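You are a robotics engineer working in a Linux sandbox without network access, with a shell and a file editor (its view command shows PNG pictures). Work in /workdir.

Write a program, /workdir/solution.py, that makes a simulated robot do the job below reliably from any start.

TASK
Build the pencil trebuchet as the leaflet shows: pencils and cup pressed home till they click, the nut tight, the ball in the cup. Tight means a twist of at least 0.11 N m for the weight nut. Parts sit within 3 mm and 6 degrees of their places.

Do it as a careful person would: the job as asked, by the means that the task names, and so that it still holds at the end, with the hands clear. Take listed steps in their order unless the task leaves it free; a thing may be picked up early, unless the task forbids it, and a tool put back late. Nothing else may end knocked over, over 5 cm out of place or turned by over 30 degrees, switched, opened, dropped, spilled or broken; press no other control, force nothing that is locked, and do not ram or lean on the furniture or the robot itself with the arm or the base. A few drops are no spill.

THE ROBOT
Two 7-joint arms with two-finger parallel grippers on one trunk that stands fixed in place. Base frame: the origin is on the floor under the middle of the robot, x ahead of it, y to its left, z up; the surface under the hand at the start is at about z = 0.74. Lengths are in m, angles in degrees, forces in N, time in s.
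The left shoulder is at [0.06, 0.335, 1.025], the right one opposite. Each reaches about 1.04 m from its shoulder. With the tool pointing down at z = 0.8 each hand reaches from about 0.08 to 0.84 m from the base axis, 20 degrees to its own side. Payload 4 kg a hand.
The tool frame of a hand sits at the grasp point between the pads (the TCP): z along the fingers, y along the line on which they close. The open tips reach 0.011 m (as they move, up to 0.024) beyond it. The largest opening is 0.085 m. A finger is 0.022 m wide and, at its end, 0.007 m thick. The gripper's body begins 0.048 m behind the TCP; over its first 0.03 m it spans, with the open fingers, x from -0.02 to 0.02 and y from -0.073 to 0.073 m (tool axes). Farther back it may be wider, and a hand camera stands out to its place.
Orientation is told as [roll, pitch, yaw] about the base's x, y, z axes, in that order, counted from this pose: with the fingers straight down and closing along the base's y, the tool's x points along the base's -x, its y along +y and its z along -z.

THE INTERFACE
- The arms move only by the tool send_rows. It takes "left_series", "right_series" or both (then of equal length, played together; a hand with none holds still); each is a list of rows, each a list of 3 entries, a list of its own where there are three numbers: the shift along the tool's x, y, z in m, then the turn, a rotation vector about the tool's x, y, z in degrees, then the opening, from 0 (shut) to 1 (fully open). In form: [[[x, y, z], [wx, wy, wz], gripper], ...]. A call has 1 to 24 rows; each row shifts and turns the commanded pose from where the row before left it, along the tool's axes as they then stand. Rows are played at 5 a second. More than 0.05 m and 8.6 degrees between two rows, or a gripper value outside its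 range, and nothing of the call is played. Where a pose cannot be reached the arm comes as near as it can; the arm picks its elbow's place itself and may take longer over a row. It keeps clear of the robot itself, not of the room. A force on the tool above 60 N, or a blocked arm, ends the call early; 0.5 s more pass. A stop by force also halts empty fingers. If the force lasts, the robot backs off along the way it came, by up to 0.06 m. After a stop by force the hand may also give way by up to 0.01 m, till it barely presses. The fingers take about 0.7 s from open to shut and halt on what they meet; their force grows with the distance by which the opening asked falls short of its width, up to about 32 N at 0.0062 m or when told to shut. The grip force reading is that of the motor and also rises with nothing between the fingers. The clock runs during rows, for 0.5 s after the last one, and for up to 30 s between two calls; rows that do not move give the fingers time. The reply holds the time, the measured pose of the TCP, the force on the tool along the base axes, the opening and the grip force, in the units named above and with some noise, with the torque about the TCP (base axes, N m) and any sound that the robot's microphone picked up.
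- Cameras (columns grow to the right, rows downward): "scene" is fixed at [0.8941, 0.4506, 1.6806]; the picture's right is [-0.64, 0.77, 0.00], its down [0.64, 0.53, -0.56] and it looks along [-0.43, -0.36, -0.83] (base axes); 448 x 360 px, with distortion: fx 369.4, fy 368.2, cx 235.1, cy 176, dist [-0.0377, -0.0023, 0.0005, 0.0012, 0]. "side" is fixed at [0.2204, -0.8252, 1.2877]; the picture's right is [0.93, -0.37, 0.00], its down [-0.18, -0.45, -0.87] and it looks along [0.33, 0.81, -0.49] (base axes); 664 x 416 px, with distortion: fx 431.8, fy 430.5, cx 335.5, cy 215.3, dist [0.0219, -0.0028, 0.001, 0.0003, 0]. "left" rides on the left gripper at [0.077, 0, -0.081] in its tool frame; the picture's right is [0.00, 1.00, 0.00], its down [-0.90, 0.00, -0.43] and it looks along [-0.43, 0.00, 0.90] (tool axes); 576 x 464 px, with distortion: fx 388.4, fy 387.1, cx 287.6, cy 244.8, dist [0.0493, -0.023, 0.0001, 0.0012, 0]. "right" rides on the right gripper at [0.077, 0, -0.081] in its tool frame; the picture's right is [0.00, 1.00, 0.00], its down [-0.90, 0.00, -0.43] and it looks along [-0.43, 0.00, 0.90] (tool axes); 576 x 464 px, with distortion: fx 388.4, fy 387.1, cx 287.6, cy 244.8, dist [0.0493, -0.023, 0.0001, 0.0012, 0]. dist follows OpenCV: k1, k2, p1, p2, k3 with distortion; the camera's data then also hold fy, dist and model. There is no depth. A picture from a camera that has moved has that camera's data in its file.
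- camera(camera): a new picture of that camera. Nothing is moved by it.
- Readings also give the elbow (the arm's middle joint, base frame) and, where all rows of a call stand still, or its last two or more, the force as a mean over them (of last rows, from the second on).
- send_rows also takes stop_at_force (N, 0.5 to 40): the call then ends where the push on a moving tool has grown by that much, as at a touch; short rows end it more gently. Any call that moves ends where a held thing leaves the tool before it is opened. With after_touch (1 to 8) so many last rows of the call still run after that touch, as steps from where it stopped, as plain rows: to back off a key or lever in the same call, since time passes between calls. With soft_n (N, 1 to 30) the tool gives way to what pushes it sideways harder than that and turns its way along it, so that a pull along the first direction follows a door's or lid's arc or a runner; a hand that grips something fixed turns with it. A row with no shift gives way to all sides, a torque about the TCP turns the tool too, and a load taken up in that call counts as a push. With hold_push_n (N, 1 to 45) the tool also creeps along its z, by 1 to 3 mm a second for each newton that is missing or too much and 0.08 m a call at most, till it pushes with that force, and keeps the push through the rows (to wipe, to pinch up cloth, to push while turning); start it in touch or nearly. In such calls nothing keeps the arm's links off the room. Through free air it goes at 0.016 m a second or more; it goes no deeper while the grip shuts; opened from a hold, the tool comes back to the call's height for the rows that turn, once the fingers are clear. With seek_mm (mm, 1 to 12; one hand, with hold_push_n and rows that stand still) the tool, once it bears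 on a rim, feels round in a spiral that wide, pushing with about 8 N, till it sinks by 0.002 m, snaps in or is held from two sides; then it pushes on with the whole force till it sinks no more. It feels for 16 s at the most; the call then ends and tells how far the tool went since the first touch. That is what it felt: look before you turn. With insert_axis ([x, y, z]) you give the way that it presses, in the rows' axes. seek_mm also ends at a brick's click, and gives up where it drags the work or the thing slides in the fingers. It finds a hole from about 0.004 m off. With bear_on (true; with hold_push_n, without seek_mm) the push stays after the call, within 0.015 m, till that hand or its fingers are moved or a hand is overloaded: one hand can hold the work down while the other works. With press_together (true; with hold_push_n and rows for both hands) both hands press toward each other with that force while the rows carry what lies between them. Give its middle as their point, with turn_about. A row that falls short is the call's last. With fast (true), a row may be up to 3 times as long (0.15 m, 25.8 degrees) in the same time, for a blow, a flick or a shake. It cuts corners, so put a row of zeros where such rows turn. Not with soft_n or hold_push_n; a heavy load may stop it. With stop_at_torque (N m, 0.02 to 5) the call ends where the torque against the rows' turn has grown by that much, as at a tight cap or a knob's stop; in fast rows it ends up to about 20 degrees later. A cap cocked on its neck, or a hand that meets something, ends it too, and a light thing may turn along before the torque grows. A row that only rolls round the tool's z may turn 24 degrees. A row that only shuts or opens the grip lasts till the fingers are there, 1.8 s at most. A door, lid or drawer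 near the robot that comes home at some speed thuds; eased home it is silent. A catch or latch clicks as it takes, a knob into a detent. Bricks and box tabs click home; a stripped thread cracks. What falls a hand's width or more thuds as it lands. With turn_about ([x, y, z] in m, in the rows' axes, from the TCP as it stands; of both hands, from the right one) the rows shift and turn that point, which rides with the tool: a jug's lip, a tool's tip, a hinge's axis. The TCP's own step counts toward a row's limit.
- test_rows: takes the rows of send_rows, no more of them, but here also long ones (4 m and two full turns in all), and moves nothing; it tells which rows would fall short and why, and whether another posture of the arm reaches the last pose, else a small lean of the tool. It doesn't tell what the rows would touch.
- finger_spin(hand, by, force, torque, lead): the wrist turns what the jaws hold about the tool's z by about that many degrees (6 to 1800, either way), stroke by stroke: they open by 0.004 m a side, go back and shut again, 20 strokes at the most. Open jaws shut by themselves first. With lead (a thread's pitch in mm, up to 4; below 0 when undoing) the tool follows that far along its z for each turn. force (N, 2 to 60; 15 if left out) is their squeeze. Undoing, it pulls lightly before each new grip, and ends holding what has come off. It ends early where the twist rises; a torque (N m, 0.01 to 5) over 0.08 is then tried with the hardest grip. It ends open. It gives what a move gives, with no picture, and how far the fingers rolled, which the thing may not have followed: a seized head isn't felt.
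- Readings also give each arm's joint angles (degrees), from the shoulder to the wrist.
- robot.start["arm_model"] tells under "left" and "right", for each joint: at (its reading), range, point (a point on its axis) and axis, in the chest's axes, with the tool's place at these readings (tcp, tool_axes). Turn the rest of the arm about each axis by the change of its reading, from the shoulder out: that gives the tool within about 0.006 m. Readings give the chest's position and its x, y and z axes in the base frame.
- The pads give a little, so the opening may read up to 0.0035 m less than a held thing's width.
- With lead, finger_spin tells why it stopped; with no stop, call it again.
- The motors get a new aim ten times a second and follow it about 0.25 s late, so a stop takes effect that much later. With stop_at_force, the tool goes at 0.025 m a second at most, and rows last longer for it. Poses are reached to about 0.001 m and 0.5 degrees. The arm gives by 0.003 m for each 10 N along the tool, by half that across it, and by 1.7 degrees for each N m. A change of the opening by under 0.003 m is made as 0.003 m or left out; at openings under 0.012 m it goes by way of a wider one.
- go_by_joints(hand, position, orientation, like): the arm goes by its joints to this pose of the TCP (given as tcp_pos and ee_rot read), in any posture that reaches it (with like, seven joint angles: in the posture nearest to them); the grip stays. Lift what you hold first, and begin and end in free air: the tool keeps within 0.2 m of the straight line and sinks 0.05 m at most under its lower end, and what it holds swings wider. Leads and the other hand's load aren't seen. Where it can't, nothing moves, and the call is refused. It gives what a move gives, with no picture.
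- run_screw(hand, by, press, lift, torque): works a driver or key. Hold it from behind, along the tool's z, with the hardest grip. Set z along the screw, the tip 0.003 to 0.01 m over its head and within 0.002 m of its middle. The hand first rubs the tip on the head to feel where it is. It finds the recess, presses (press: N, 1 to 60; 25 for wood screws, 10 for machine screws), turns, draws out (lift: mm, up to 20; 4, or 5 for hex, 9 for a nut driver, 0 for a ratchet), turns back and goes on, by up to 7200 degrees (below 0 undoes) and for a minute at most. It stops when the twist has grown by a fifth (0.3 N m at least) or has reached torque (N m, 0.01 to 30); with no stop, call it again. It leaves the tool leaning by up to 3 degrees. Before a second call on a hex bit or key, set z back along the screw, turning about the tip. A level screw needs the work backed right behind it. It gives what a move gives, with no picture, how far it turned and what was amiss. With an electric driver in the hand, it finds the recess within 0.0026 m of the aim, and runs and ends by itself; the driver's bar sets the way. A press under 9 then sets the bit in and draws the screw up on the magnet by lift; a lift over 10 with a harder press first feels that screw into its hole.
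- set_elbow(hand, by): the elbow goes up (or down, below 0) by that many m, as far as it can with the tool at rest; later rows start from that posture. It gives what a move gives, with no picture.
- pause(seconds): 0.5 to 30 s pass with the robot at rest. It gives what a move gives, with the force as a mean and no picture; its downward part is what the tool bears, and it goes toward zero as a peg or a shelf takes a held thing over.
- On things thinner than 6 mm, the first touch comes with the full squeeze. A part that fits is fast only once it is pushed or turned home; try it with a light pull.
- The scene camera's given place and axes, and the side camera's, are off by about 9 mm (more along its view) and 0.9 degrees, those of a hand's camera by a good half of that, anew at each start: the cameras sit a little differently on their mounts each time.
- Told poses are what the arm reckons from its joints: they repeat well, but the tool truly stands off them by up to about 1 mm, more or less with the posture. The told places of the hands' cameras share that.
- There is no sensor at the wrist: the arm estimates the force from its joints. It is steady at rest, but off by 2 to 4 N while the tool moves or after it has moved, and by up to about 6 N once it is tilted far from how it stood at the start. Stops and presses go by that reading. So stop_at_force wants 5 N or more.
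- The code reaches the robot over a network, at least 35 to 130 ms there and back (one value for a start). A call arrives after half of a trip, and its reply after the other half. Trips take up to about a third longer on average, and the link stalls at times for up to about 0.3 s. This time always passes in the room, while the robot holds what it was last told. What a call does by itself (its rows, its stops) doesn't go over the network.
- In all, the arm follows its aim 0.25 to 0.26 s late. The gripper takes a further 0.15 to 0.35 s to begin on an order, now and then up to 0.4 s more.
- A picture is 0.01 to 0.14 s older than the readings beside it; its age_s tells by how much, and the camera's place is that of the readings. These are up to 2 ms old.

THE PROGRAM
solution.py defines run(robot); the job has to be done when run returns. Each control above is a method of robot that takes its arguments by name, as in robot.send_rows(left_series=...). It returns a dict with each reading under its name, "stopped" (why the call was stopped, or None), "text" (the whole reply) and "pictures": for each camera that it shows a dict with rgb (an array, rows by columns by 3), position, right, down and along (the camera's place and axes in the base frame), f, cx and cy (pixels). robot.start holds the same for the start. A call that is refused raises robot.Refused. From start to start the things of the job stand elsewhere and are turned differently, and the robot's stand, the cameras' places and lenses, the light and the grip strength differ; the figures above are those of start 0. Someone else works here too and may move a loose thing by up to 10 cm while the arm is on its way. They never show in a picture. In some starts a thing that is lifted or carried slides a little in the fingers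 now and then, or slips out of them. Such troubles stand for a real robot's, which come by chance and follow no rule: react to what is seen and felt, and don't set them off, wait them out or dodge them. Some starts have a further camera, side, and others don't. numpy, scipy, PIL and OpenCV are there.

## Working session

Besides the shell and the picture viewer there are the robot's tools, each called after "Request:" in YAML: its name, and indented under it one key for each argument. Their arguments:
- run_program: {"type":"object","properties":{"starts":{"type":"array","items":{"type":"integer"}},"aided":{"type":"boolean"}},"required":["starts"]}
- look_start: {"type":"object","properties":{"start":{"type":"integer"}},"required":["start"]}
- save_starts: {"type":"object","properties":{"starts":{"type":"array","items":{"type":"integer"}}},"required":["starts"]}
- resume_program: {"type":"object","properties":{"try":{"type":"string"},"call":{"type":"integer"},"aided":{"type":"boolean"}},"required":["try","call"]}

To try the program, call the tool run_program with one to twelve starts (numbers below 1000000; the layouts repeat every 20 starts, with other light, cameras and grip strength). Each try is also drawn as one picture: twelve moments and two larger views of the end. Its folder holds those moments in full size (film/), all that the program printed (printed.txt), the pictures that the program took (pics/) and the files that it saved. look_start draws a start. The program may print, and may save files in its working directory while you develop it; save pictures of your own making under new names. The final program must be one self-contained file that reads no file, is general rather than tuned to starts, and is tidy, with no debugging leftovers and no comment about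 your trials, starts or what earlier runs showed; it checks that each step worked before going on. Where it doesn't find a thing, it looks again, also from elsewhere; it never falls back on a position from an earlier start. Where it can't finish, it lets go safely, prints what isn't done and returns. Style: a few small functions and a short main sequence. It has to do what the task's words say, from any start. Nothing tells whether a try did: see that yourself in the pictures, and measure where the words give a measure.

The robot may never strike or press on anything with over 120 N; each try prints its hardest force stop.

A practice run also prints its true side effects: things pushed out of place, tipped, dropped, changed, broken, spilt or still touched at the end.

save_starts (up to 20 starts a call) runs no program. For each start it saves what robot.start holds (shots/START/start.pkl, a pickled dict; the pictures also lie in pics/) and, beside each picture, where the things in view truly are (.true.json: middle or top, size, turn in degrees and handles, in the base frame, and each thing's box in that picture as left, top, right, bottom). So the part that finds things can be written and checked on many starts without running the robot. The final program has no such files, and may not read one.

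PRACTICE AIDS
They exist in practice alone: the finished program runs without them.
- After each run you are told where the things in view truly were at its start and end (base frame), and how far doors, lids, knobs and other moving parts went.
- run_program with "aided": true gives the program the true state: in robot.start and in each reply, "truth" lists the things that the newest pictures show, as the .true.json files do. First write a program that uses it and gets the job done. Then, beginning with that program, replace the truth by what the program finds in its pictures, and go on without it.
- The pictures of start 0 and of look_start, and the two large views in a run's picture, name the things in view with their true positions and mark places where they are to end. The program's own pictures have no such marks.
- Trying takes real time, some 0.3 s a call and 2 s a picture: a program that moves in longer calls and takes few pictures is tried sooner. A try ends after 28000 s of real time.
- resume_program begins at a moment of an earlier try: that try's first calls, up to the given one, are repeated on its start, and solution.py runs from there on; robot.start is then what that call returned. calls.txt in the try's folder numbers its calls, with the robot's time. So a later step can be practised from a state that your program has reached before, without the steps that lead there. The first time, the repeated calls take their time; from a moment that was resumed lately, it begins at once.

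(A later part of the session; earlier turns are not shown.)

```bash
cd /workdir; cat src/e_hand.py src/f_cell.py
```

```text
# ---------------------------------------------------------------- moving

DOWN = np.diag([-1.0, 1.0, -1.0, 1.0])
ROOM = 4.0
BULK = Shape([box(-55, 105, -75, 75, -330, -48)])


def fill(x, y0, y1, z0, z1, step):
    """Points through a box and through its mirror image in y."""
    axes = [np.linspace(a, b, int(np.ceil((b - a) / step)) + 1) for a, b in (x, (y0, y1), (z0, z1))]
    points = np.stack(np.meshgrid(*axes), -1).reshape(-1, 3)
    return np.vstack([points, points * [1, -1, 1]])


@lru_cache(None)
def envelope(width, room):
    """Points of the fingers, as they close on a width from some room on each side, and points of the hand behind them."""
    w, t = width / 2, tip(width)
    tips = [fill((-11, 11), w, w + room + 7.5, t, t, 3), fill((-11, 11), w, w + room + 13, t - 36, t - 6, 6)]
    body = [fill((-15, 15), w + 10, w + room + 26, t - 40, t - 40, 10), fill((-20, 20), 5, 62 + w / 4, -72, -48, 12),
            fill((-52, 38), 6, 18, -122, -82, 14), fill((-28, 28), 30, 30, -150, -98, 14), fill((68, 103), 5, 15, -118, -84, 12),
            fill((38, 80), 7, 48, -175, -140, 15), fill((-45, 45), 15, 45, -350, -170, 30)]
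    return np.vstack(tips), np.vstack(body)


def between(A, B, step, other_way=False):
    """Poses from A to B in steps that a row allows; the tool swings the short way and rolls either way."""
    swing = A[:3, :3].T @ unit(np.cross(A[:3, 2], B[:3, 2])) * angle(A[:3, 2], B[:3, 2])
    roll = rotvec(inv(A @ turn(swing)) @ B)[2]
    roll -= np.copysign(360, roll) * other_way
    count = int(max(apart(A, B) / step, np.hypot(np.linalg.norm(swing), roll) / 8) + 0.999) or 1
    k = np.arange(1, count + 1) / count
    return shift(np.outer(k, B[:3, 3] - A[:3, 3])) @ A @ turn(swing, k) @ turn(Z, roll * k)


class Hand:
    def __init__(self, robot, name):
        self.robot, self.name, self.side = robot, name, 1 if name == 'left' else -1
        self.model = {key: np.array(value) for key, value in robot.start['arm_model'][name].items()}
        self.model['point'] = 1000 * (self.model['point'] + robot.start['chest position'])
        self.mount, self.balance, self.wall = MOUNT, np.ones(3), 550.0
        self.opening, self.part, self.held, self.ready, self.busy, self.shunned = 85.0, None, None, False, False, []
        self.read(robot.start)
        self.first = self.aim = self.pose

    def read(self, reply):
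        roll, pitch, yaw = reply[self.name + '_ee_rot']
        self.pose = shift(np.multiply(reply[self.name + '_tcp_pos'], 1000)) @ turn(Z, yaw) @ turn(Y, pitch) @ turn(X, roll) @ DOWN
        self.width, self.force = 1000 * reply[self.name + '_grip_width'], np.array(reply[self.name + '_ft_force'])
        self.joints = np.array(reply[self.name + '_joint angles'])
        self.holds = reply[self.name + '_grasp_force'] > 0.5 and self.width > 3
        if self.part:
            self.part.pose = self.pose @ self.held
        return reply

    def posture(self, T):
        """With the elbow at its top: the wrist's distance from the shoulder, its bend and its roll."""
        z = T[..., :3, 2]
        span = T[..., :3, 3] - 310 * z - self.model['point'][1]
        length, u = np.linalg.norm(span, axis=-1, keepdims=True), unit(span)
        a = np.minimum((421 ** 2 - 314 ** 2 + length ** 2) / (2 * length), 421)
        forearm = unit(span - a * u - np.sqrt(421 ** 2 - a * a) * unit(Z - u[..., 2:] * u))
        roll = np.arctan2(np.sum(forearm * T[..., :3, 1], -1), np.sum(forearm * T[..., :3, 0], -1))
        return length[..., 0], angle(forearm, z), np.degrees(roll)

    def strain(self, T):
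        """0 for a pose that is easy to hold, 1 at the edge of what the arm may do."""
        length, bend, roll = self.posture(T)
        wrist = T[..., :3, 3] - 310 * T[..., :3, 2]
        shunned = sum((apart(T, pose) < 90) & (np.sum(T[..., :3, :3] * pose[:3, :3], (-1, -2)) > 2.85) for pose in self.shunned)
        return np.max([(length - 660) / 60, (350 - length) / 80, (bend - 90) / 20, (28 - bend) / 20, (abs(roll) - 130) / 30,
                       (wrist[..., 1] - self.wall + 130) / 50, (T[..., 1, 3] - self.wall + 150) / 45,
                       (-self.side * T[..., 1, 3] - 100) / 130, (240 - wrist[..., 0]) / 110, 0 * length], 0) + 0.9 * shunned

    def linkage(self, joints):
        M, points, axes = SAME, [], []
        for point, axis, by in zip(self.model['point'], self.model['axis'], joints - self.model['at']):
            points.append(apply(M, point))
            axes.append(M[:3, :3] @ axis)
            step = nudge(np.r_[0, 0, 0, axis * by])
            step[:3, 3] = point - step[:3, :3] @ point
            M = M @ step
        return M @ self.first, np.array(points), np.array(axes)

    def can_follow(self, poses):
        """Plays the poses on the arm's model, with the least joint motion, and watches the joints' ends and the wall."""
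        joints, (low, high) = self.joints, self.model['range'].T
        for goal in poses:
            for _ in range(2):
                T, points, axes = self.linkage(joints)
                J = np.vstack([np.cross(axes, T[:3, 3] - points).T / 1000, axes.T])
                error = np.r_[(goal[:3, 3] - T[:3, 3]) / 1000, cv2.Rodrigues(goal[:3, :3] @ T[:3, :3].T)[0].ravel()]
                joints = joints + np.degrees(J.T @ np.linalg.solve(J @ J.T + 1e-5 * np.eye(6), error))
            spare = np.minimum(joints - low, high - joints)
            if (spare < np.minimum(np.minimum(self.joints - low, high - self.joints) - 1, 3)).any() \
                    or apart(T, goal) > 8 or points[2:, 1].max() > self.wall - 60:
                return False
        return True

    def rows(self, poses):
        steps = inv(np.array([self.aim, *poses[:-1]])) @ np.array(poses)
        return {self.name + '_series': [[(T[:3, 3] / 1000).tolist(), rotvec(T).tolist(), min(self.opening / 85, 1.0)] for T in steps]}

    def in_reach(self, path):
        with suppress(self.robot.Refused):
            return 'short' not in self.robot.test_rows(**self.rows(path[::-(len(path) // 24 + 1)][::-1]))['text']

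    def send(self, poses, **how):
        """Plays poses as rows. Returns whether a touch that was asked for ended them."""
        self.said, way, trail = '', unit((poses[-1] - self.aim)[:3, 3]), np.array([self.aim, *poses])
        for batch in (poses[first:first + 24] for first in range(0, len(poses), 24)):
            reply = self.read(self.robot.send_rows(**self.rows(batch), **how))
            self.aim, self.said, stopped = batch[-1], self.said + reply['text'], reply['stopped'] or ''
            if 'as was asked' in stopped:
                self.aim = shift(way * ((self.pose - self.aim)[:3, 3] @ way)) @ self.aim
                return True
            self.aim = self.pose if stopped else self.aim
            if 'left the tool' in stopped or self.part and not self.holds:
                raise Trouble('a part slipped in the fingers')
            if stopped:
                self.retreat(trail)
            if stopped or 'out of reach' in self.said:
                raise Trouble(f'the {self.name} arm was held up')
        return False

    def retreat(self, trail):
        """Goes back a few steps along the poses on which the hand came."""
        back = trail[:max(np.argmin(apart(trail, self.pose) + angle(trail[:, :3, 2], self.pose[:3, 2])), 1)][::-1][:4]
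        self.read(self.robot.send_rows(**self.rows([*between(self.aim, back[0], 20), *back[1:]])))
        self.aim = self.pose

    def move(self, T, step=30, **how):
        return self.send(between(self.aim, T, step), **how)

    def settle(self, T, point=0 * Z, way=Z):
        """Brings a point of the tool frame to where it is at pose T. The arm ignores small corrections and its joints
        stick, so each try backs off a little and comes in the same way again."""
        aim, aside = T, 2.6 * unit(np.cross(way, [1, 0.4 * self.side, 0]))
        aside = aside + np.cross(way, aside)
        for _ in range(4):
            self.send([*between(self.aim, shift(6 * way + aside) @ aim, 10), *shift(np.outer([6, 3, 0], way)) @ aim])
            off = apply(T, point) - apply(self.pose, point)
            if np.linalg.norm(np.cross(off, way)) < 0.25:
                break
            aim = shift(off) @ aim

    def set_opening(self, opening):
        self.opening = opening
        self.send([self.aim])

    def squeeze(self, opening):
        """Closes the fingers till they are at rest. On a soft part they may lose their touch and find it again."""
        for _ in range(5):
            before = self.width
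            with suppress(Trouble):
                self.set_opening(opening)
                if abs(self.width - before) < 0.4:
                    return

    def look(self):
        self.read(self.robot.pause(seconds=0.5))
        return View(self.robot.camera(camera=self.name)['pictures'][self.name], self)

    def gap(self, poses, heights):
        """How far the hand and its load stay over everything, with a wide berth."""
        width = round(self.width if self.part else max(self.width, self.opening))
        points = list(envelope(width, 0)) + ([apply(self.held, self.part.shape.points[::3])] if self.part else [])
        return heights.gap(apply(poses, np.vstack(points)), 12)

    def route(self, T, bend, other_way, heights):
        """A path to a pose, bent aside, that rises once, as far as needed, and comes down once."""
        level = np.r_[[self.aim], between(self.aim, T, 12, other_way)]
        level = shift(np.outer(np.sin(np.linspace(0, np.pi, len(level))), bend)) @ level
        need = np.maximum(0, 12 - self.gap(level, heights))
        need = np.maximum(need, np.maximum(np.r_[need[1:], 0], np.r_[0, need[:-1]]))
        lift = np.minimum(np.maximum.accumulate(need), np.maximum.accumulate(need[::-1])[::-1])
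        lifted = shift(np.outer(lift, Z)) @ level
        path = [self.aim]
        for i, pose in enumerate(lifted):
            ends = i in (0, len(lifted) - 1)
            if ends or len(between(path[-1], lifted[i + 1], 35)) > 1 or abs(lift[i + 1] + lift[i - 1] - 2 * lift[i]) > 8:
                path += list(between(path[-1], pose, 20 if i == 0 else 35)) + [pose] * int(ends and lift[i] > 0)
        return np.array(path[1:] + list(between(path[-1], T, 15)))

    def way(self, T, heights):
        """A path that the arm can follow over and round whatever is in the way, or None."""
        short = abs(self.posture(T)[2] - self.posture(self.aim)[2]) < 180
        for other_way in (not short, short):
            for sizes in ([0], [70, 160]):
                paths = [self.route(T, size * side, other_way, heights) for size in sizes for side in (-X, Y, -Y, X)[:1 + size]]
                for path in sorted(paths, key=lambda p: apart(p[1:], p[:-1]).sum()):
                    if path[:, 2, 3].max() < 1250 and path[:, 0, 3].min() > 150 and self.can_follow(path) and self.in_reach(path):
                        return path

    def travel(self, goals, heights):
        """Goes to the first of the goals to which there is a way, from a fresh posture if need be."""
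        goals = np.reshape(goals, (-1, 4, 4))
        path = self.first_way(goals[:10], heights)
        if path is None:
            self.unwind()
            path = self.first_way(goals[:60], heights)
        if path is None:
            self.shunned += [goals[0]] * 2
            raise Trouble(f'the {self.name} arm has no way to where it should go')
        self.send(path)
        if abs(np.prod(np.sin(np.radians(self.joints[1:3])))) > 0.25:
            self.read(self.robot.set_elbow(hand=self.name, by=0.1))

    def first_way(self, goals, heights):
        return next((path for path in (self.way(T, heights) for T in goals) if path is not None), None)

    def unwind(self):
        """Rises over everything and goes to the resting place, with the elbow on top and the joints far from their ends."""
        height = 1070 + (self.pose[2, 3] - apply(self.part.pose, self.part.shape.points)[:, 2].min() if self.part else 0)
        if self.aim[2, 3] < height:
            self.move(at(z=height - self.aim[2, 3]) @ self.aim)
        with suppress(self.robot.Refused):
            self.read(self.robot.go_by_joints(hand=self.name, position=[0.47, 0.4 * self.side, height / 1000], orientation=[0, 0, 180],
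                                              like=[25 * self.side, 17, 25 * self.side, 85, -8 * self.side, 80, 0]))
            self.aim = self.pose

    def viewpoints(self, target, distance):
        """Tool poses from which the camera faces the target, and what each costs."""
        poses = combine(shift(target), ROUND, turn(Y, np.arange(-20, 31, 10)), turn(X, [-15, 0, 15]),
                        DOWN @ LENS @ at(z=-distance) @ inv(self.mount))
        strain = self.strain(poses)
        return poses, 3 * strain + 20 * (strain > 1)


# ---------------------------------------------------------------- the table

UNKNOWN = [Thing('unknown', SAME, Shape([box(250, 990, -700, 770, TABLE, 1003)]))]
FIXTURES = {'left tray': (at(-15, 275, -13), 70), 'right tray': (at(-15, -275, -13), 70), 'leaflet': (at(200, 20, -22), 90)}

# Where the trays have seats for the long parts.
SEATS = {'left tray': [('pencil', slot @ at(z=1.5)) for slot in RACK]
         + [('brace', at(x, 30, 13.7) @ turn(Z, 90)) for x in (-67, -12)],
         'right tray': [('prop', at(110, -70)), ('arm', at(30, 60, 17.7))]}


class Cell:
    """Both hands and what is known of the table: the fixtures, the loose parts and the parts that are built in."""

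    def __init__(self, robot):
        self.hands = self.left, self.right = Hand(robot, 'left'), Hand(robot, 'right')
        self.fixtures, self.loose, self.built, self.lost = {}, [], [], None

    @property
    def middle(self):
        return np.mean([tray.middle for tray in self.things('left tray', 'right tray')], 0)

    def things(self, *kinds):
        return [thing for thing in [*self.fixtures.values(), *self.built, *self.loose] if not kinds or thing.kind in kinds]

    def work(self, *kinds):
        return [thing for thing in [self.fixtures['base'], *self.built] if not kinds or thing.kind in kinds]

    def neighbours(self, part):
        return [thing for thing in self.things() if thing is not part and (thing.kind in FIXTURES or apart(thing.pose, part.pose) < 120)]

    def lose(self, part):
        self.loose, self.lost = [other for other in self.loose if other is not part], part

    def heights(self, without=None, besides=()):
        return Heights([thing for thing in self.things() or UNKNOWN if thing is not without] + list(besides), self.left.wall)

    def other(self, hand):
        return self.right if hand is self.left else self.left

    def nearest(self, point):
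        return self.left if point[1] > self.fixtures['base'].middle[1] else self.right

    def park(self, hand):
        rest = at(470, 400 * hand.side, 1040) @ turn(Z, 180) @ DOWN
        if apart(hand.aim, rest) > 40:
            hand.travel(rest, self.heights(besides=[Thing('hand', self.other(hand).pose, BULK)]))

    def room_for(self, hand):
        """Parks the other hand unless it is at work, and returns the heights that this one has to keep over."""
        other = self.other(hand)
        if not (other.part or other.busy):
            self.park(other)
        return self.heights(besides=[Thing('hand', other.pose, BULK)])

    def look_at(self, hand, target, distance, bias=None):
        """A view of the target, from above unless a bias prefers other poses."""
        heights, (poses, cost) = self.room_for(hand), hand.viewpoints(target, distance)
        slant, roll = angle((poses @ hand.mount)[:, :3, 2], -Z), hand.posture(poses)[2]
        cost += bias(poses, slant, roll) if bias else slant / 15 + abs(roll - hand.posture(hand.aim)[2]) / 200
        poses = poses[np.argsort(cost)[:150]]
        hand.travel(poses[np.argsort(hand.gap(poses, heights) <= 12, kind='stable')], heights)
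        return hand.look()


def sweep(cell, hand, middle, distance=430):
    """Views of the hand's side of the table."""
    for x, y in [(-110, 20), (-110, 230), (-60, 400), (160, 400), (160, 230), (160, 20)]:
        yield cell.look_at(hand, np.array([middle[0] + x, middle[1] + y * hand.side, TABLE]), distance)


def views_round(cell, hand, target):
    """Views of one point that differ as much as they can."""
    views = []
    for wanted, distance in [(0, 250), (80, 170), (150, 240), (0, 170), (-80, 240), (-150, 170)]:
        def bias(poses, slant, roll):
            novelty = np.min([angle(poses[:, :3, 2], T[:3, 2]) + angle((poses @ LENS)[:, :3, 2], (T @ LENS)[:3, 2]) / 2
                              for T in [DOWN] + [view.tool for view in views]], 0)
            return (abs(roll + wanted * hand.side) - novelty) / 30 + np.maximum(slant - 35, 0) / 5

        views.append(cell.look_at(hand, target, distance, bias))
    return views


def spot_base(cell):
    for x, y in [(490, 30), (420, 100), (560, 100), (560, -60), (420, -60), (490, 220), (490, -180)]:
        base = find_base(cell.look_at(cell.left if y > 0 else cell.right, np.array([x, y, TABLE]), 430))
        if base is not None:
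            return flat(base)
    raise Trouble('the base is not to be seen')


def place_fixtures(cell, views, base):
    """Finds the trays and the leaflet round the base, and takes the trays' seats as filled."""
    cell.fixtures, cell.loose = {'base': Thing('base', base)}, []
    for kind, (guess, reach) in FIXTURES.items():
        pose = find_fixture(views, SHAPES[kind], shift(base[:3, 3]) @ guess, reach, reach)[0]
        cell.fixtures[kind] = Thing(kind, pose)
        cell.loose += [Thing(part, pose @ seat) for part, seat in SEATS.get(kind, [])]


def discover(cell, views, kind, fresh):
    """Adds the missing parts of a kind that show in the fresh ones among these views."""
    ground = Heights(cell.fixtures.values(), 9999)
    tried = [(thing.middle, 12) for thing in cell.loose + cell.built]
    found = []
    for view in views:
        view.covers = cell.things('leaflet')
    for view in fresh:
        for uv in clues(view, kind):
            spot = view.on_level(uv[None], TABLE + 12)[0]
            if not (-205 < spot[0] - cell.middle[0] < 360 and -560 < spot[1] - cell.middle[1] < 620) or ground.under(spot) > TABLE + 40:
                continue
            spot = view.on_level(uv[None], ground.under(spot) + 10)[0]
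            near = sorted((v for v in views if v.shows(spot[None])[0]), key=lambda v: np.linalg.norm(v.pose[:3, 3] - spot))[:3]
            if near and all(np.linalg.norm(spot - point) > radius for point, radius in tried):
                pose, merit = recognise(near, kind, spot, ground)
                found.append((merit, Thing(kind, pose)))
                tried.append((found[-1][1].middle, SHAPES[kind].radius + 3) if merit > 0.48 else (spot, 8))
    for merit, part in sorted(found, key=lambda f: -f[0]):
        if merit > 0.48 and len(cell.things(kind)) < COUNTS[kind] and all(
                np.linalg.norm(part.middle - other.middle) > 7 for other in cell.loose):
            cell.loose.append(part)


def search(cell, kind, near):
    """Looks for a missing part round a point, then all over the table."""
    def looks():
        for offset, distance in [(0 * X, 330), (-90 * X, 300), (90 * X, 300), (110 * Y, 300), (-110 * Y, 300)]:
            target = np.r_[(near + offset)[:2], TABLE]
            yield cell.look_at(cell.nearest(target), target, distance)
        for offset, distance in [(0 * X, 430), (40 * X, 330)]:
            for hand in cell.hands:
                yield from sweep(cell, hand, base + offset, distance)

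    base, count, views = cell.fixtures['base'].middle, len(cell.loose), []
    for view in looks():
        views.append(view)
        discover(cell, views[-4:], kind, [view])
        if len(cell.loose) > count:
            return
    raise Trouble(f'a {kind} is not to be found')


def survey(cell):
    """Finds everything on the table and calibrates both hand cameras on the base."""
    for hand in cell.hands:
        hand.unwind()
    base = spot_base(cell)
    views = [view for hand in cell.hands for view in sweep(cell, hand, base[:3, 3])]
    place_fixtures(cell, views, base)
    for hand in cell.hands[::-1]:
        close = views_round(cell, hand, base[:3, 3])
        base = calibrate(hand, close + [view for view in views if view.hand is hand], base)
    place_fixtures(cell, views, base)
    cell.left.wall = cell.fixtures['left tray'].middle[1] + 355
    for kind in ('grip', 'block', 'nut', 'cup', 'ball', 'weight'):
        discover(cell, views, kind, views)
```

```bash
cd /workdir; cat src/g_carry.py src/h_job.py
```

```text
# ---------------------------------------------------------------- picking and carrying

NO = 50.0
FRAME = Shape([box(-35, 90, -55, 55, 0, 225), box(-165, -35, -15, 15, 0, 200)])
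SQUEEZE = {'grip': 2.0, 'cup': 3.0, 'ball': 3.0}
ANY_TILT = range(-135, 136, 15)


def grasps(kind, tilts, offsets=(0,)):
    """Tool poses in a part's frame, each with the width that it holds and its cost. A tilted hand meets the part near
    the pads' lower corner, so that they reach as far down as they can."""
    found = []
    for (point, width, bites), tilt, offset in product(HOLDS[kind], tilts, offsets):
        lean = np.radians((tilt + 45) % 90 - 45)
        slide = np.clip(16 * np.sin(lean), -6, 6) * (abs(tilt) <= 30 and not offset)
        for rank, bite in enumerate(bites):
            reach = (bite - (11 - abs(slide)) * abs(np.sin(lean))) / np.cos(lean) - tip(width)
            found.append((point @ turn(Y, tilt) @ DOWN @ at(offset + slide, 0, reach), width, 1.5 * rank + abs(tilt) / 12 + width / 20 + abs(offset) / 2))
    return found


def stance_cost(hand, poses, width, heights, backs=(0,)):
    """What it costs to stand at each pose with the fingers round a width, and at some distances back from it."""
    strain, slant = hand.strain(poses), angle(poses[:, :3, 2], -Z)
    cost = 3 * strain + slant / 60 + (slant / 40) ** 2 + NO * ((strain > 1) | (slant > 62))
    tips, body = envelope(round(width), ROOM)
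    for points, low, margins in ((tips, 0.6, (2, 5)), (body, 4.0, (7, 14))):
        for back in backs:
            left = np.flatnonzero(cost < NO)
            placed = apply(poses[left].astype(np.float32), (points - back * Z).astype(np.float32))
            cost[left] += NO * (heights.gap(placed, margins[0]) < low) + 2 * (heights.gap(placed, margins[1]) < low) * (back == 0)
    return cost


def ways_to_take(hands, part, choices, heights):
    """The grasps in which the part can be taken, cheapest first: the cost, the hand, the grasp and its width."""
    turns, ways = SYMMETRY[part.kind], []
    for grasp, width, cost in choices:
        for hand in hands:
            taking = stance_cost(hand, combine(part.pose, turns, grasp), width, heights, (0, 20, 55))
            if taking.min() < NO:
                ways.append((cost + taking.min(), hand, turns[taking.argmin()] @ grasp, width))
    return sorted(ways, key=lambda way: way[0])


def plan(part, ways, goals, heights):
    """The cheapest of the ways that also brings the part to a goal: its cost, the hand, the grasp, its width and the goal."""
    best, turns = (NO, None, None, None, None), SYMMETRY[part.kind]
    for cost, hand, grasp, width in ways:
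        if cost < best[0]:
            giving = stance_cost(hand, combine(goals, turns, grasp), width, heights)
            best = min(best, (cost + giving.min(), hand, grasp, width, goals[giving.argmin() // len(turns)]), key=lambda o: o[0])
    return best


def sight(cell, view, part):
    """Corrects a loose part's pose from a close view, and tells whether it was there. A part that seems level is taken to be."""
    view.covers = cell.neighbours(part)
    seated = part.kind in ('pencil', 'prop', 'arm', 'brace') and part.pose[2, 2] > 0.999
    move, merit = locate(view, [part], [3, 3, 0.3, 0.1, 0.1, 3] if seated else [3, 3, 1, 3, 3, 4], 8)
    pose = move @ part.pose
    up = pose[:3, np.argmax(abs(pose[2, :3]))]
    up = up * np.sign(up[2])
    if part.shape.radius < 50 and angle(up, Z) < 6:
        level = shift(pose[:3, 3]) @ turn(unit(np.cross(up, Z)), angle(up, Z)) @ shift(-pose[:3, 3]) @ pose
        gap = apply(level, part.shape.points)[:, 2].min() - TABLE - np.array([0, 9, 22])
        if abs(gap).min() < 3:
            level = at(z=-gap[abs(gap).argmin()]) @ level
            move, merit = locate(view, [Thing(part.kind, level)], [2, 2, 0.1, 0.1, 0.1, 3], 2)
            pose = move @ level
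    if merit < (0.4 if view.colour_share(part.kind, pose) > 0.3 else 0.62):
        return False
    part.pose = part.origin = pose
    return True


def approach(cell, hand, part, grasp, width):
    """Brings the open hand before the part and finds the tool's pose at it. A part that is hidden from there is seen from above first."""
    hand.opening, planned = min(width + 30, 85), part.pose @ grasp
    before, points = planned @ at(z=-55), apply(part.pose, part.shape.points)
    hidden = unseen(cell.neighbours(part), points, (before @ hand.mount)[:3, 3]).mean() > 0.35
    if not hidden:
        hand.travel(before, cell.room_for(hand))
    if not sight(cell, cell.look_at(hand, part.middle, 150 + part.shape.radius) if hidden else hand.look(), part):
        cell.lose(part)
        hand.shunned.append(planned)
        raise Trouble(f'the {part.kind} is not where it was')
    tool = part.pose @ grasp
    if apart(tool @ at(z=-100), planned @ at(z=-100)) > 6 and stance_cost(hand, tool[None], width, cell.heights(part), (0, 20))[0] >= NO:
        raise Trouble(f'the {part.kind} needs another grasp')
    if hidden:
        hand.travel(tool @ at(z=-55), cell.room_for(hand))
    return tool


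def reach_in(hand, tool):
    hand.settle(tool @ at(z=-35), way=-tool[:3, 2])
    if hand.move(shift(tool[:3, 2] * ((tool - hand.pose)[:3, 3] @ tool[:3, 2])) @ hand.aim, 4, stop_at_force=8):
        raise Trouble('the fingers met something on their way in')


def pick(cell, hand, part, grasp, width):
    tool = approach(cell, hand, part, grasp, width)
    cell.lose(part)
    hand.opening, hand.busy, hand.ready = min(width + 2 * ROOM, 85), True, False
    hand.shunned.append(tool)
    reach_in(hand, tool)
    hand.squeeze(max(width - SQUEEZE.get(part.kind, 8), 0))
    if not (hand.holds and -5 < hand.width - width < 2):
        raise Trouble(f'the fingers missed the {part.kind}')
    hand.shunned.pop()
    held = inv(hand.pose) @ part.pose
    hand.part, hand.held, hand.busy, cell.lost = part, at(y=-(held @ grasp)[1, 3]) @ held, False, None


def check_hold(view, hand):
    """Corrects the held part's pose in the fingers."""
    move, merit = follow(view, hand.part, range(0, 13, 2), [0.3, 0.4, 1.5, 0.7, 3, 0.7], hand.pose)
    if merit < 0.3:
        raise Trouble(f'the {hand.part.kind} sits badly in the fingers')
    hand.part.pose = move @ hand.part.pose
    hand.held = inv(hand.pose) @ hand.part.pose


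def best_turn(cell, hand, goal):
    """The goal, turned so that the hand can bring its part there most easily."""
    goals = combine(goal, SYMMETRY[hand.part.kind])
    tools = goals @ inv(hand.held)
    cost = stance_cost(hand, tools, hand.width, cell.room_for(hand))
    return goals[np.argmin(cost + abs(hand.posture(tools)[2] - hand.posture(hand.aim)[2]) / 150)]


def lower(hand, height, force=6, step=2.4):
    """Lowers the held part to a height. Tells whether a touch ended that."""
    return hand.move(at(z=height - hand.part.pose[2, 3]) @ hand.aim, step, stop_at_force=force)


def let_go(cell, hand):
    """Opens and draws back. The part counts as lost till it is seen again."""
    cell.lost, hand.part, hand.busy = hand.part or cell.lost, None, True
    hand.squeeze(min(max(hand.width + 2 * ROOM + 2, hand.opening), 85))
    hand.move(hand.aim @ at(z=-45), 12)
    hand.busy = False


def put_down(cell, hand, goal):
    part, heights = hand.part, cell.room_for(hand)
    hand.travel(at(z=40) @ goal @ inv(hand.held), heights)
    hand.settle(at(z=30) @ goal @ inv(hand.held))
    lower(hand, goal[2, 3] + 2, step=4) or lower(hand, goal[2, 3] - 2, step=1.2)
    let_go(cell, hand)
    part.pose = part.origin = goal
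    cell.loose, cell.lost = cell.loose + [part], None


def free_places(cell, part, rests, hands):
    """Poses in which a part could be left, on level ground about the trays and handy for these hands."""
    heights = cell.heights(part, [Thing('frame', cell.fixtures['base'].pose, FRAME)])
    rests = np.array([at(z=-apply(T, part.shape.points)[:, 2].min()) @ T for T in rests @ shift(-part.shape.middle)])
    size = int(np.linalg.norm(apply(rests[0], part.shape.points)[:, :2], axis=1).max())
    spots = cell.middle + np.r_[grid(140, 360, 20), grid(200, 180, 20) + [60, 320, 0]]
    spots[:, 2] = heights.under(spots)
    ring = heights.under(spots[:, None] + np.c_[circle() * (size + 6), np.zeros(24)])
    spots = spots[(spots[:, 2] < TABLE + 11) & (heights.under(spots, size + 16) < ring.min(1) + 1)]
    tools = shift(spots + 25 * Z) @ turn(Z, 180) @ DOWN
    cost = 4 * np.min([hand.strain(tools) for hand in hands], 0) + np.linalg.norm(spots - part.middle, axis=1) / 200
    cost += (heights.under(spots, size + 34) > TABLE + 23) + 2 * (heights.under(spots, 90) > TABLE + 70) + np.maximum(330 - spots[:, 0], 0) / 40
    chosen = []
    for spot in spots[np.argsort(cost)]:
        if all(np.linalg.norm(spot - other) > 35 for other in chosen):
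            chosen.append(spot)
    return [combine(shift(spot), rests) for spot in chosen[:24]]


def set_aside(cell, part, hands):
    """Moves a part to where these hands can take it well: upright if that can be done, else half way there."""
    heights = cell.heights(part)
    ways = ways_to_take(cell.hands, part, grasps(part.kind, ANY_TILT, (0, -6, 6)), heights)
    upright = SAME[None] if len(SYMMETRY[part.kind]) > 8 else turn(Z, np.arange(0, 360, 30))
    for rests, tilts in [(upright, (0,)), (lying(X, [90], 45), (-45, 45))]:
        options = []
        for rank, goals in enumerate(free_places(cell, part, rests, hands)):
            for goal in goals if len(options) < 8 * len(goals) else []:
                option = plan(part, ways, [goal], heights)
                onward = option[0] < NO and ways_to_take(hands, Thing(part.kind, goal), grasps(part.kind, tilts), heights)
                if onward:
                    options.append((option[0] + onward[0][0] + rank / 10, *option[1:]))
        if options:
            _, hand, grasp, width, goal = min(options, key=lambda option: option[0])
            pick(cell, hand, part, grasp, width)
            return put_down(cell, hand, best_turn(cell, hand, goal))
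    cell.lose(part)
    raise Trouble(f'the {part.kind} cannot be reached')


# ---------------------------------------------------------------- fitting

def align(cell, view, kinds, part, search=5):
    """Moves what is known of the work onto the picture, going by parts of these kinds. Tells whether they were seen."""
    marks = cell.work(*kinds)
    view.covers = [part] + [thing for thing in cell.work() if thing not in marks]
    move, merit = locate(view, marks, [3, 3, 0.3, 0.1, 0.1, 0.7], search)
    for thing in cell.work() if merit > 0.35 else []:
        thing.pose = move @ thing.pose
    return merit > 0.35


def find_work(cell, hand):
    """Looks for the base round where it stood."""
    base = cell.fixtures['base']
    views = [cell.look_at(hand, base.middle + offset, 460) for offset in (-50 * X, 50 * X)]
    pose, merit = find_fixture(views, base.shape, base.pose, 110, 110)
    move = flat(pose) @ inv(base.pose)
    for thing in cell.work() if merit > 0.3 else []:
        thing.pose = at(z=-move[2, 3]) @ move @ thing.pose


def place_of(cell, step):
    return cell.work(step.on)[0].pose @ step.place


def line_up(cell, hand, step):
    """Holds the part just over where it enters, true to the work as this camera sees it. Returns the part's place."""
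    turned = inv(place_of(cell, step)) @ at(z=-step.short) @ best_turn(cell, hand, at(z=step.short) @ place_of(cell, step))
    tool = at(z=step.entry + step.hover) @ place_of(cell, step) @ turned @ inv(hand.held)
    hand.travel(tool @ at(y=step.aside), cell.room_for(hand))
    view = hand.look()
    check_hold(view, hand)
    if not align(cell, view, step.marks, hand.part):
        find_work(cell, hand)
        raise Trouble(f'the place for the {step.kind} was not to be seen')
    goal = place_of(cell, step) @ turned
    hand.settle(at(z=step.entry + 2.5) @ goal @ inv(hand.held), hand.held[:3, 3])
    return goal


def set_down(cell, hand, step, goal):
    """Lowers the part onto its seat. Where it stands on the rim it is lifted, and tried a little to each side."""
    start, spare = hand.aim, max(3.5, step.entry / 4) + step.short
    for offset in [0 * X, *(1.6 * X, -1.6 * X, 1.6 * Y, -1.6 * Y) @ start[:3, :3].T * [1, 1, 0]]:
        if offset.any():
            hand.send(between(hand.aim, start, 4))
            hand.send(shift(offset + np.outer([5, 5, 2.5, 0], Z)) @ start)
        if step.short:
            lower(hand, goal[2, 3] + step.short, 10, 4)
        elif not lower(hand, goal[2, 3] + 3, step=2.4 if step.entry < 25 else 3.5):
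            lower(hand, goal[2, 3] - 2.5, step=1.2)
        if hand.part.pose[2, 3] < goal[2, 3] + spare:
            return
    raise Trouble(f'the {step.kind} did not go in')


def press(hand, force, steps):
    """Pushes the held part down bit by bit till it clicks."""
    for _ in range(steps):
        if 'snap' in hand.said or 'click' in hand.said:
            return
        if hand.force[2] > force:
            break
        hand.move(at(z=-1.2) @ hand.aim, 1.2)
    raise Trouble(f'the {hand.part.kind} did not click')


def press_pencil(cell, hand, step, goal):
    set_down(cell, hand, step, goal)
    press(hand, 34, 14)


def screw_on(cell, hand, step, goal):
    """Sets the nut on its thread and turns it till it has stood the twist twice. The hand drifts as it spins, so each
    round begins on the stud's axis."""
    set_down(cell, hand, step._replace(entry=32), goal)
    cell.lost, hand.part, hand.busy, tight = hand.part, None, True, 0
    hand.set_opening(38.0)
    for _ in range(14):
        hand.settle(shift(goal[:3, 3] + (4.5 + tip(26)) * Z) @ flat(at(*-hand.pose[:3, 3]) @ hand.pose @ DOWN) @ DOWN)
        reply = hand.read(hand.robot.finger_spin(hand=hand.name, by=540, force=15, torque=0.15, lead=0.8))
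        hand.aim, tight = hand.pose, (tight + 1) * ('torque asked' in reply['text'])
        if tight == 2:
            return
    raise Trouble('the nut did not get tight')


def hold_down(cell, hand):
    """Bears on the nut, so that the throwing arm stays on its prop while the cup is pressed on."""
    heights, nut = cell.room_for(hand), cell.work('nut')[0]
    tools = combine(nut.pose @ at(z=13.7 + tip(10)), ROUND, DOWN)
    tool = tools[stance_cost(hand, at(z=8) @ tools, 10, heights).argmin()]
    hand.opening = 10.0
    hand.travel(at(z=25) @ tool, heights)
    hand.busy = True
    hand.settle(at(z=7) @ tool)
    if not hand.move(at(z=-13) @ hand.aim, 1.2, stop_at_force=6):
        raise Trouble('the nut was not felt')
    for _ in range(2):
        hand.move(at(z=0.3 * (hand.force[2] - 34)) @ hand.aim, 1.2)


def press_cup(cell, hand, step, goal):
    """Presses without a stop at touch, as that would make the other hand give way too."""
    helper = cell.other(hand)
    hold_down(cell, helper)
    goal = line_up(cell, hand, step)
    hand.move(at(z=goal[2, 3] + 1.5 - hand.part.pose[2, 3]) @ hand.aim, 1.2)
    press(hand, 16, 12)
    let_go(cell, hand)
    helper.move(at(z=50) @ helper.aim, 4)
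    helper.busy = False


def centre_arm(cell):
    """The axle has some play between the blocks. Where the throwing arm has slid aside, the closing fingers bring it back."""
    arm = cell.work('arm')[0]
    ways = ways_to_take(cell.hands, arm, grasps('arm', (0, -15, 15)), cell.heights(arm))
    for _, hand, grasp, width in ways[:1] * 3:
        hand.opening = width + 30
        hand.travel(arm.pose @ grasp @ at(z=-55), cell.room_for(hand))
        view = hand.look()
        align(cell, view, ['block', 'pencil'], arm)
        view.covers, arm.pose = cell.work('block', 'weight', 'nut'), cell.fixtures['base'].pose @ PIVOT
        move, merit = locate(view, [arm], [1, 2, 0.3, 0.1, 0.1, 1], 4, arm.pose)
        if merit < 0.35 or apart(move @ arm.pose, arm.pose) < 1:
            return
        hand.opening, hand.busy = width + 2 * ROOM, True
        reach_in(hand, arm.pose @ grasp)
        hand.squeeze(width - 2)
        let_go(cell, hand)


Step = namedtuple('Step', 'kind on place entry seat marks short hover aside', defaults=(0, 22, 0))
TOP, PIVOT = 159.5, at(z=170.6)

STEPS = [
    *(Step('pencil', 'base', shift(hole) @ at(z=TOP - 175), 15.5, press_pencil, ['base'], hover=8, aside=14) for hole in HOLES),
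    *(Step('grip', 'base', shift(hole) @ at(z=17), TOP, set_down, ['pencil'], short=72) for hole in HOLES),
    *(Step('brace', 'base', at(x, 0, 39.5) @ turn(Z, 90), TOP - 34, set_down, ['pencil'], short=30) for x in (24, -24)),
    *(Step('block', 'base', at(0, y, TOP - 18.3), 18.3, set_down, ['pencil']) for y in (42, -42)),
    Step('prop', 'base', SOCKET @ at(z=-7), 7, set_down, ['base']),
    Step('arm', 'base', PIVOT, 12, set_down, ['block', 'pencil']),
    *(Step('weight', 'arm', STUD @ at(z=13.8 + 9 * i), 44.6 - 9 * i, set_down, ['arm']) for i in range(3)),
    Step('nut', 'arm', STUD @ at(z=36.3), 17.6, screw_on, ['arm']),
    Step('cup', 'arm', PEG @ at(z=2.6), 5.1, press_cup, ['arm']),
    Step('ball', 'cup', at(z=20), 12, set_down, ['cup', 'arm'], short=6.5)]


# ---------------------------------------------------------------- the job

def find_again(cell, step):
    """Looks for a part that got away: over its place, where it came from, and then on the table."""
    part, goal = cell.lost, place_of(cell, step)
    for pose, rise in [(goal, step.entry + 6), (part.origin, 0)]:
        if np.linalg.norm((pose - part.pose)[:2, 3]) < 60:
            view = cell.look_at(cell.nearest(pose[:3, 3]), apply(pose, part.shape.middle), 200 + part.shape.radius,
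                                lambda poses, slant, roll: abs(slant - 30) / 10)
            view.covers, found = cell.work(), Thing(part.kind, pose)
            found.pose = follow(view, found, -np.arange(0, rise + 1, 3), [2, 2, 1.5, 1, 1, 2])[0] @ pose
            if sight(cell, view, found):
                cell.loose.append(found)
                break
    else:
        search(cell, part.kind, part.middle)
    cell.lost = None


def fetch(cell, step):
    """Takes a part for the step, in a grasp in which it can be fitted. Returns the hand that holds it."""
    goal = at(z=step.short) @ place_of(cell, step)
    hands = [cell.nearest(goal[:3, 3])] if step.kind == 'cup' else cell.hands
    choices = grasps(step.kind, {'pencil': ANY_TILT, 'cup': (0, -15, 15)}.get(step.kind, (0, -15, 15, -30, 30)))
    for _ in range(4):
        if not any(part.kind == step.kind for part in cell.loose):
            search(cell, step.kind, goal[:3, 3])
        maps = [(part, cell.heights(part)) for part in cell.loose if part.kind == step.kind]
        options = [(plan(part, ways_to_take(hands, part, choices, heights), [goal], heights), part) for part, heights in maps]
        (cost, hand, grasp, width, _), part = min(options, key=lambda option: option[0][0])
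        if cost < NO:
            pick(cell, hand, part, grasp, width)
            hand.ready = True
            return hand
        set_aside(cell, part, hands)
    raise Trouble(f'the {step.kind} cannot be taken')


def confirm(cell, hand, step):
    """Checks by eye that the part which was let go sits in its place."""
    view, part = hand.look(), Thing(step.kind, place_of(cell, step))
    align(cell, view, step.marks, part, 4)
    view.covers, part.pose = cell.work(), place_of(cell, step)
    move, merit = locate(view, [part], [1, 1, 1, 0.3, 0.3, 0.7], 2)
    if merit < 0.35 or apart(move @ part.pose, part.pose) > 3:
        raise Trouble(f'the {part.kind} is not in its place')
    part.pose = move @ part.pose if part.kind == 'arm' else part.pose
    cell.built, cell.lost = cell.built + [part], None


def put_back(cell):
    """Returns a part that is held in no fit way to where it came from."""
    for hand in cell.hands:
        if hand.part and not hand.ready:
            put_down(cell, hand, hand.part.origin)


def fit_part(step, cell):
    put_back(cell)
    if cell.lost:
        find_again(cell, step)
    for part in cell.loose:
        if part.kind == step.kind and step.seat is set_down and apart(part.pose, place_of(cell, step)) < 3:
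            cell.loose.remove(part)
            return cell.built.append(Thing(part.kind, place_of(cell, step)))
    hand = next((hand for hand in cell.hands if hand.part), None) or fetch(cell, step)
    step.seat(cell, hand, step, line_up(cell, hand, step))
    if hand.part or hand.busy:
        let_go(cell, hand)
    confirm(cell, hand, step)


def back_off(cell):
    """Gets both hands clear of the work. A part that is still held stays in the hand."""
    for hand in sorted(cell.hands, key=lambda hand: not hand.part):
        with suppress(Trouble, hand.robot.Refused):
            if hand.part:
                hand.squeeze(hand.opening)
            if hand.part and hand.holds:
                hand.move(at(z=12) @ hand.aim, 3, stop_at_force=15)
            elif hand.part or hand.busy:
                let_go(cell, hand)


def insist(cell, name, task):
    """Tries till the task is done, and tells whether it is. After every third try a held part is taken anew."""
    for hand in cell.hands:
        hand.shunned = []
    for count in range(1, 13):
        try:
            task(cell)
            return True
        except (Trouble, cell.left.robot.Refused) as trouble:
            print(f'Try {count} to {name}: {trouble}.')
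            back_off(cell)
            for hand in cell.hands:
                hand.ready &= count % 3 > 0
    return False


JOB = [('find the parts', survey), *((f'fit the {step.kind}', partial(fit_part, step)) for step in STEPS), ('centre the arm', centre_arm)]


def run(robot):
    cv2.setNumThreads(1)
    cell, todo = Cell(robot), list(JOB)
    while todo and insist(cell, *todo[0]):
        todo.pop(0)
    with suppress(Trouble, robot.Refused):
        put_back(cell)
    for hand in cell.hands:
        with suppress(Trouble, robot.Refused):
            cell.park(hand)
    print('Not done: ' + ', '.join(name for name, _ in todo) + '.' if todo else 'The trebuchet is built.')
```

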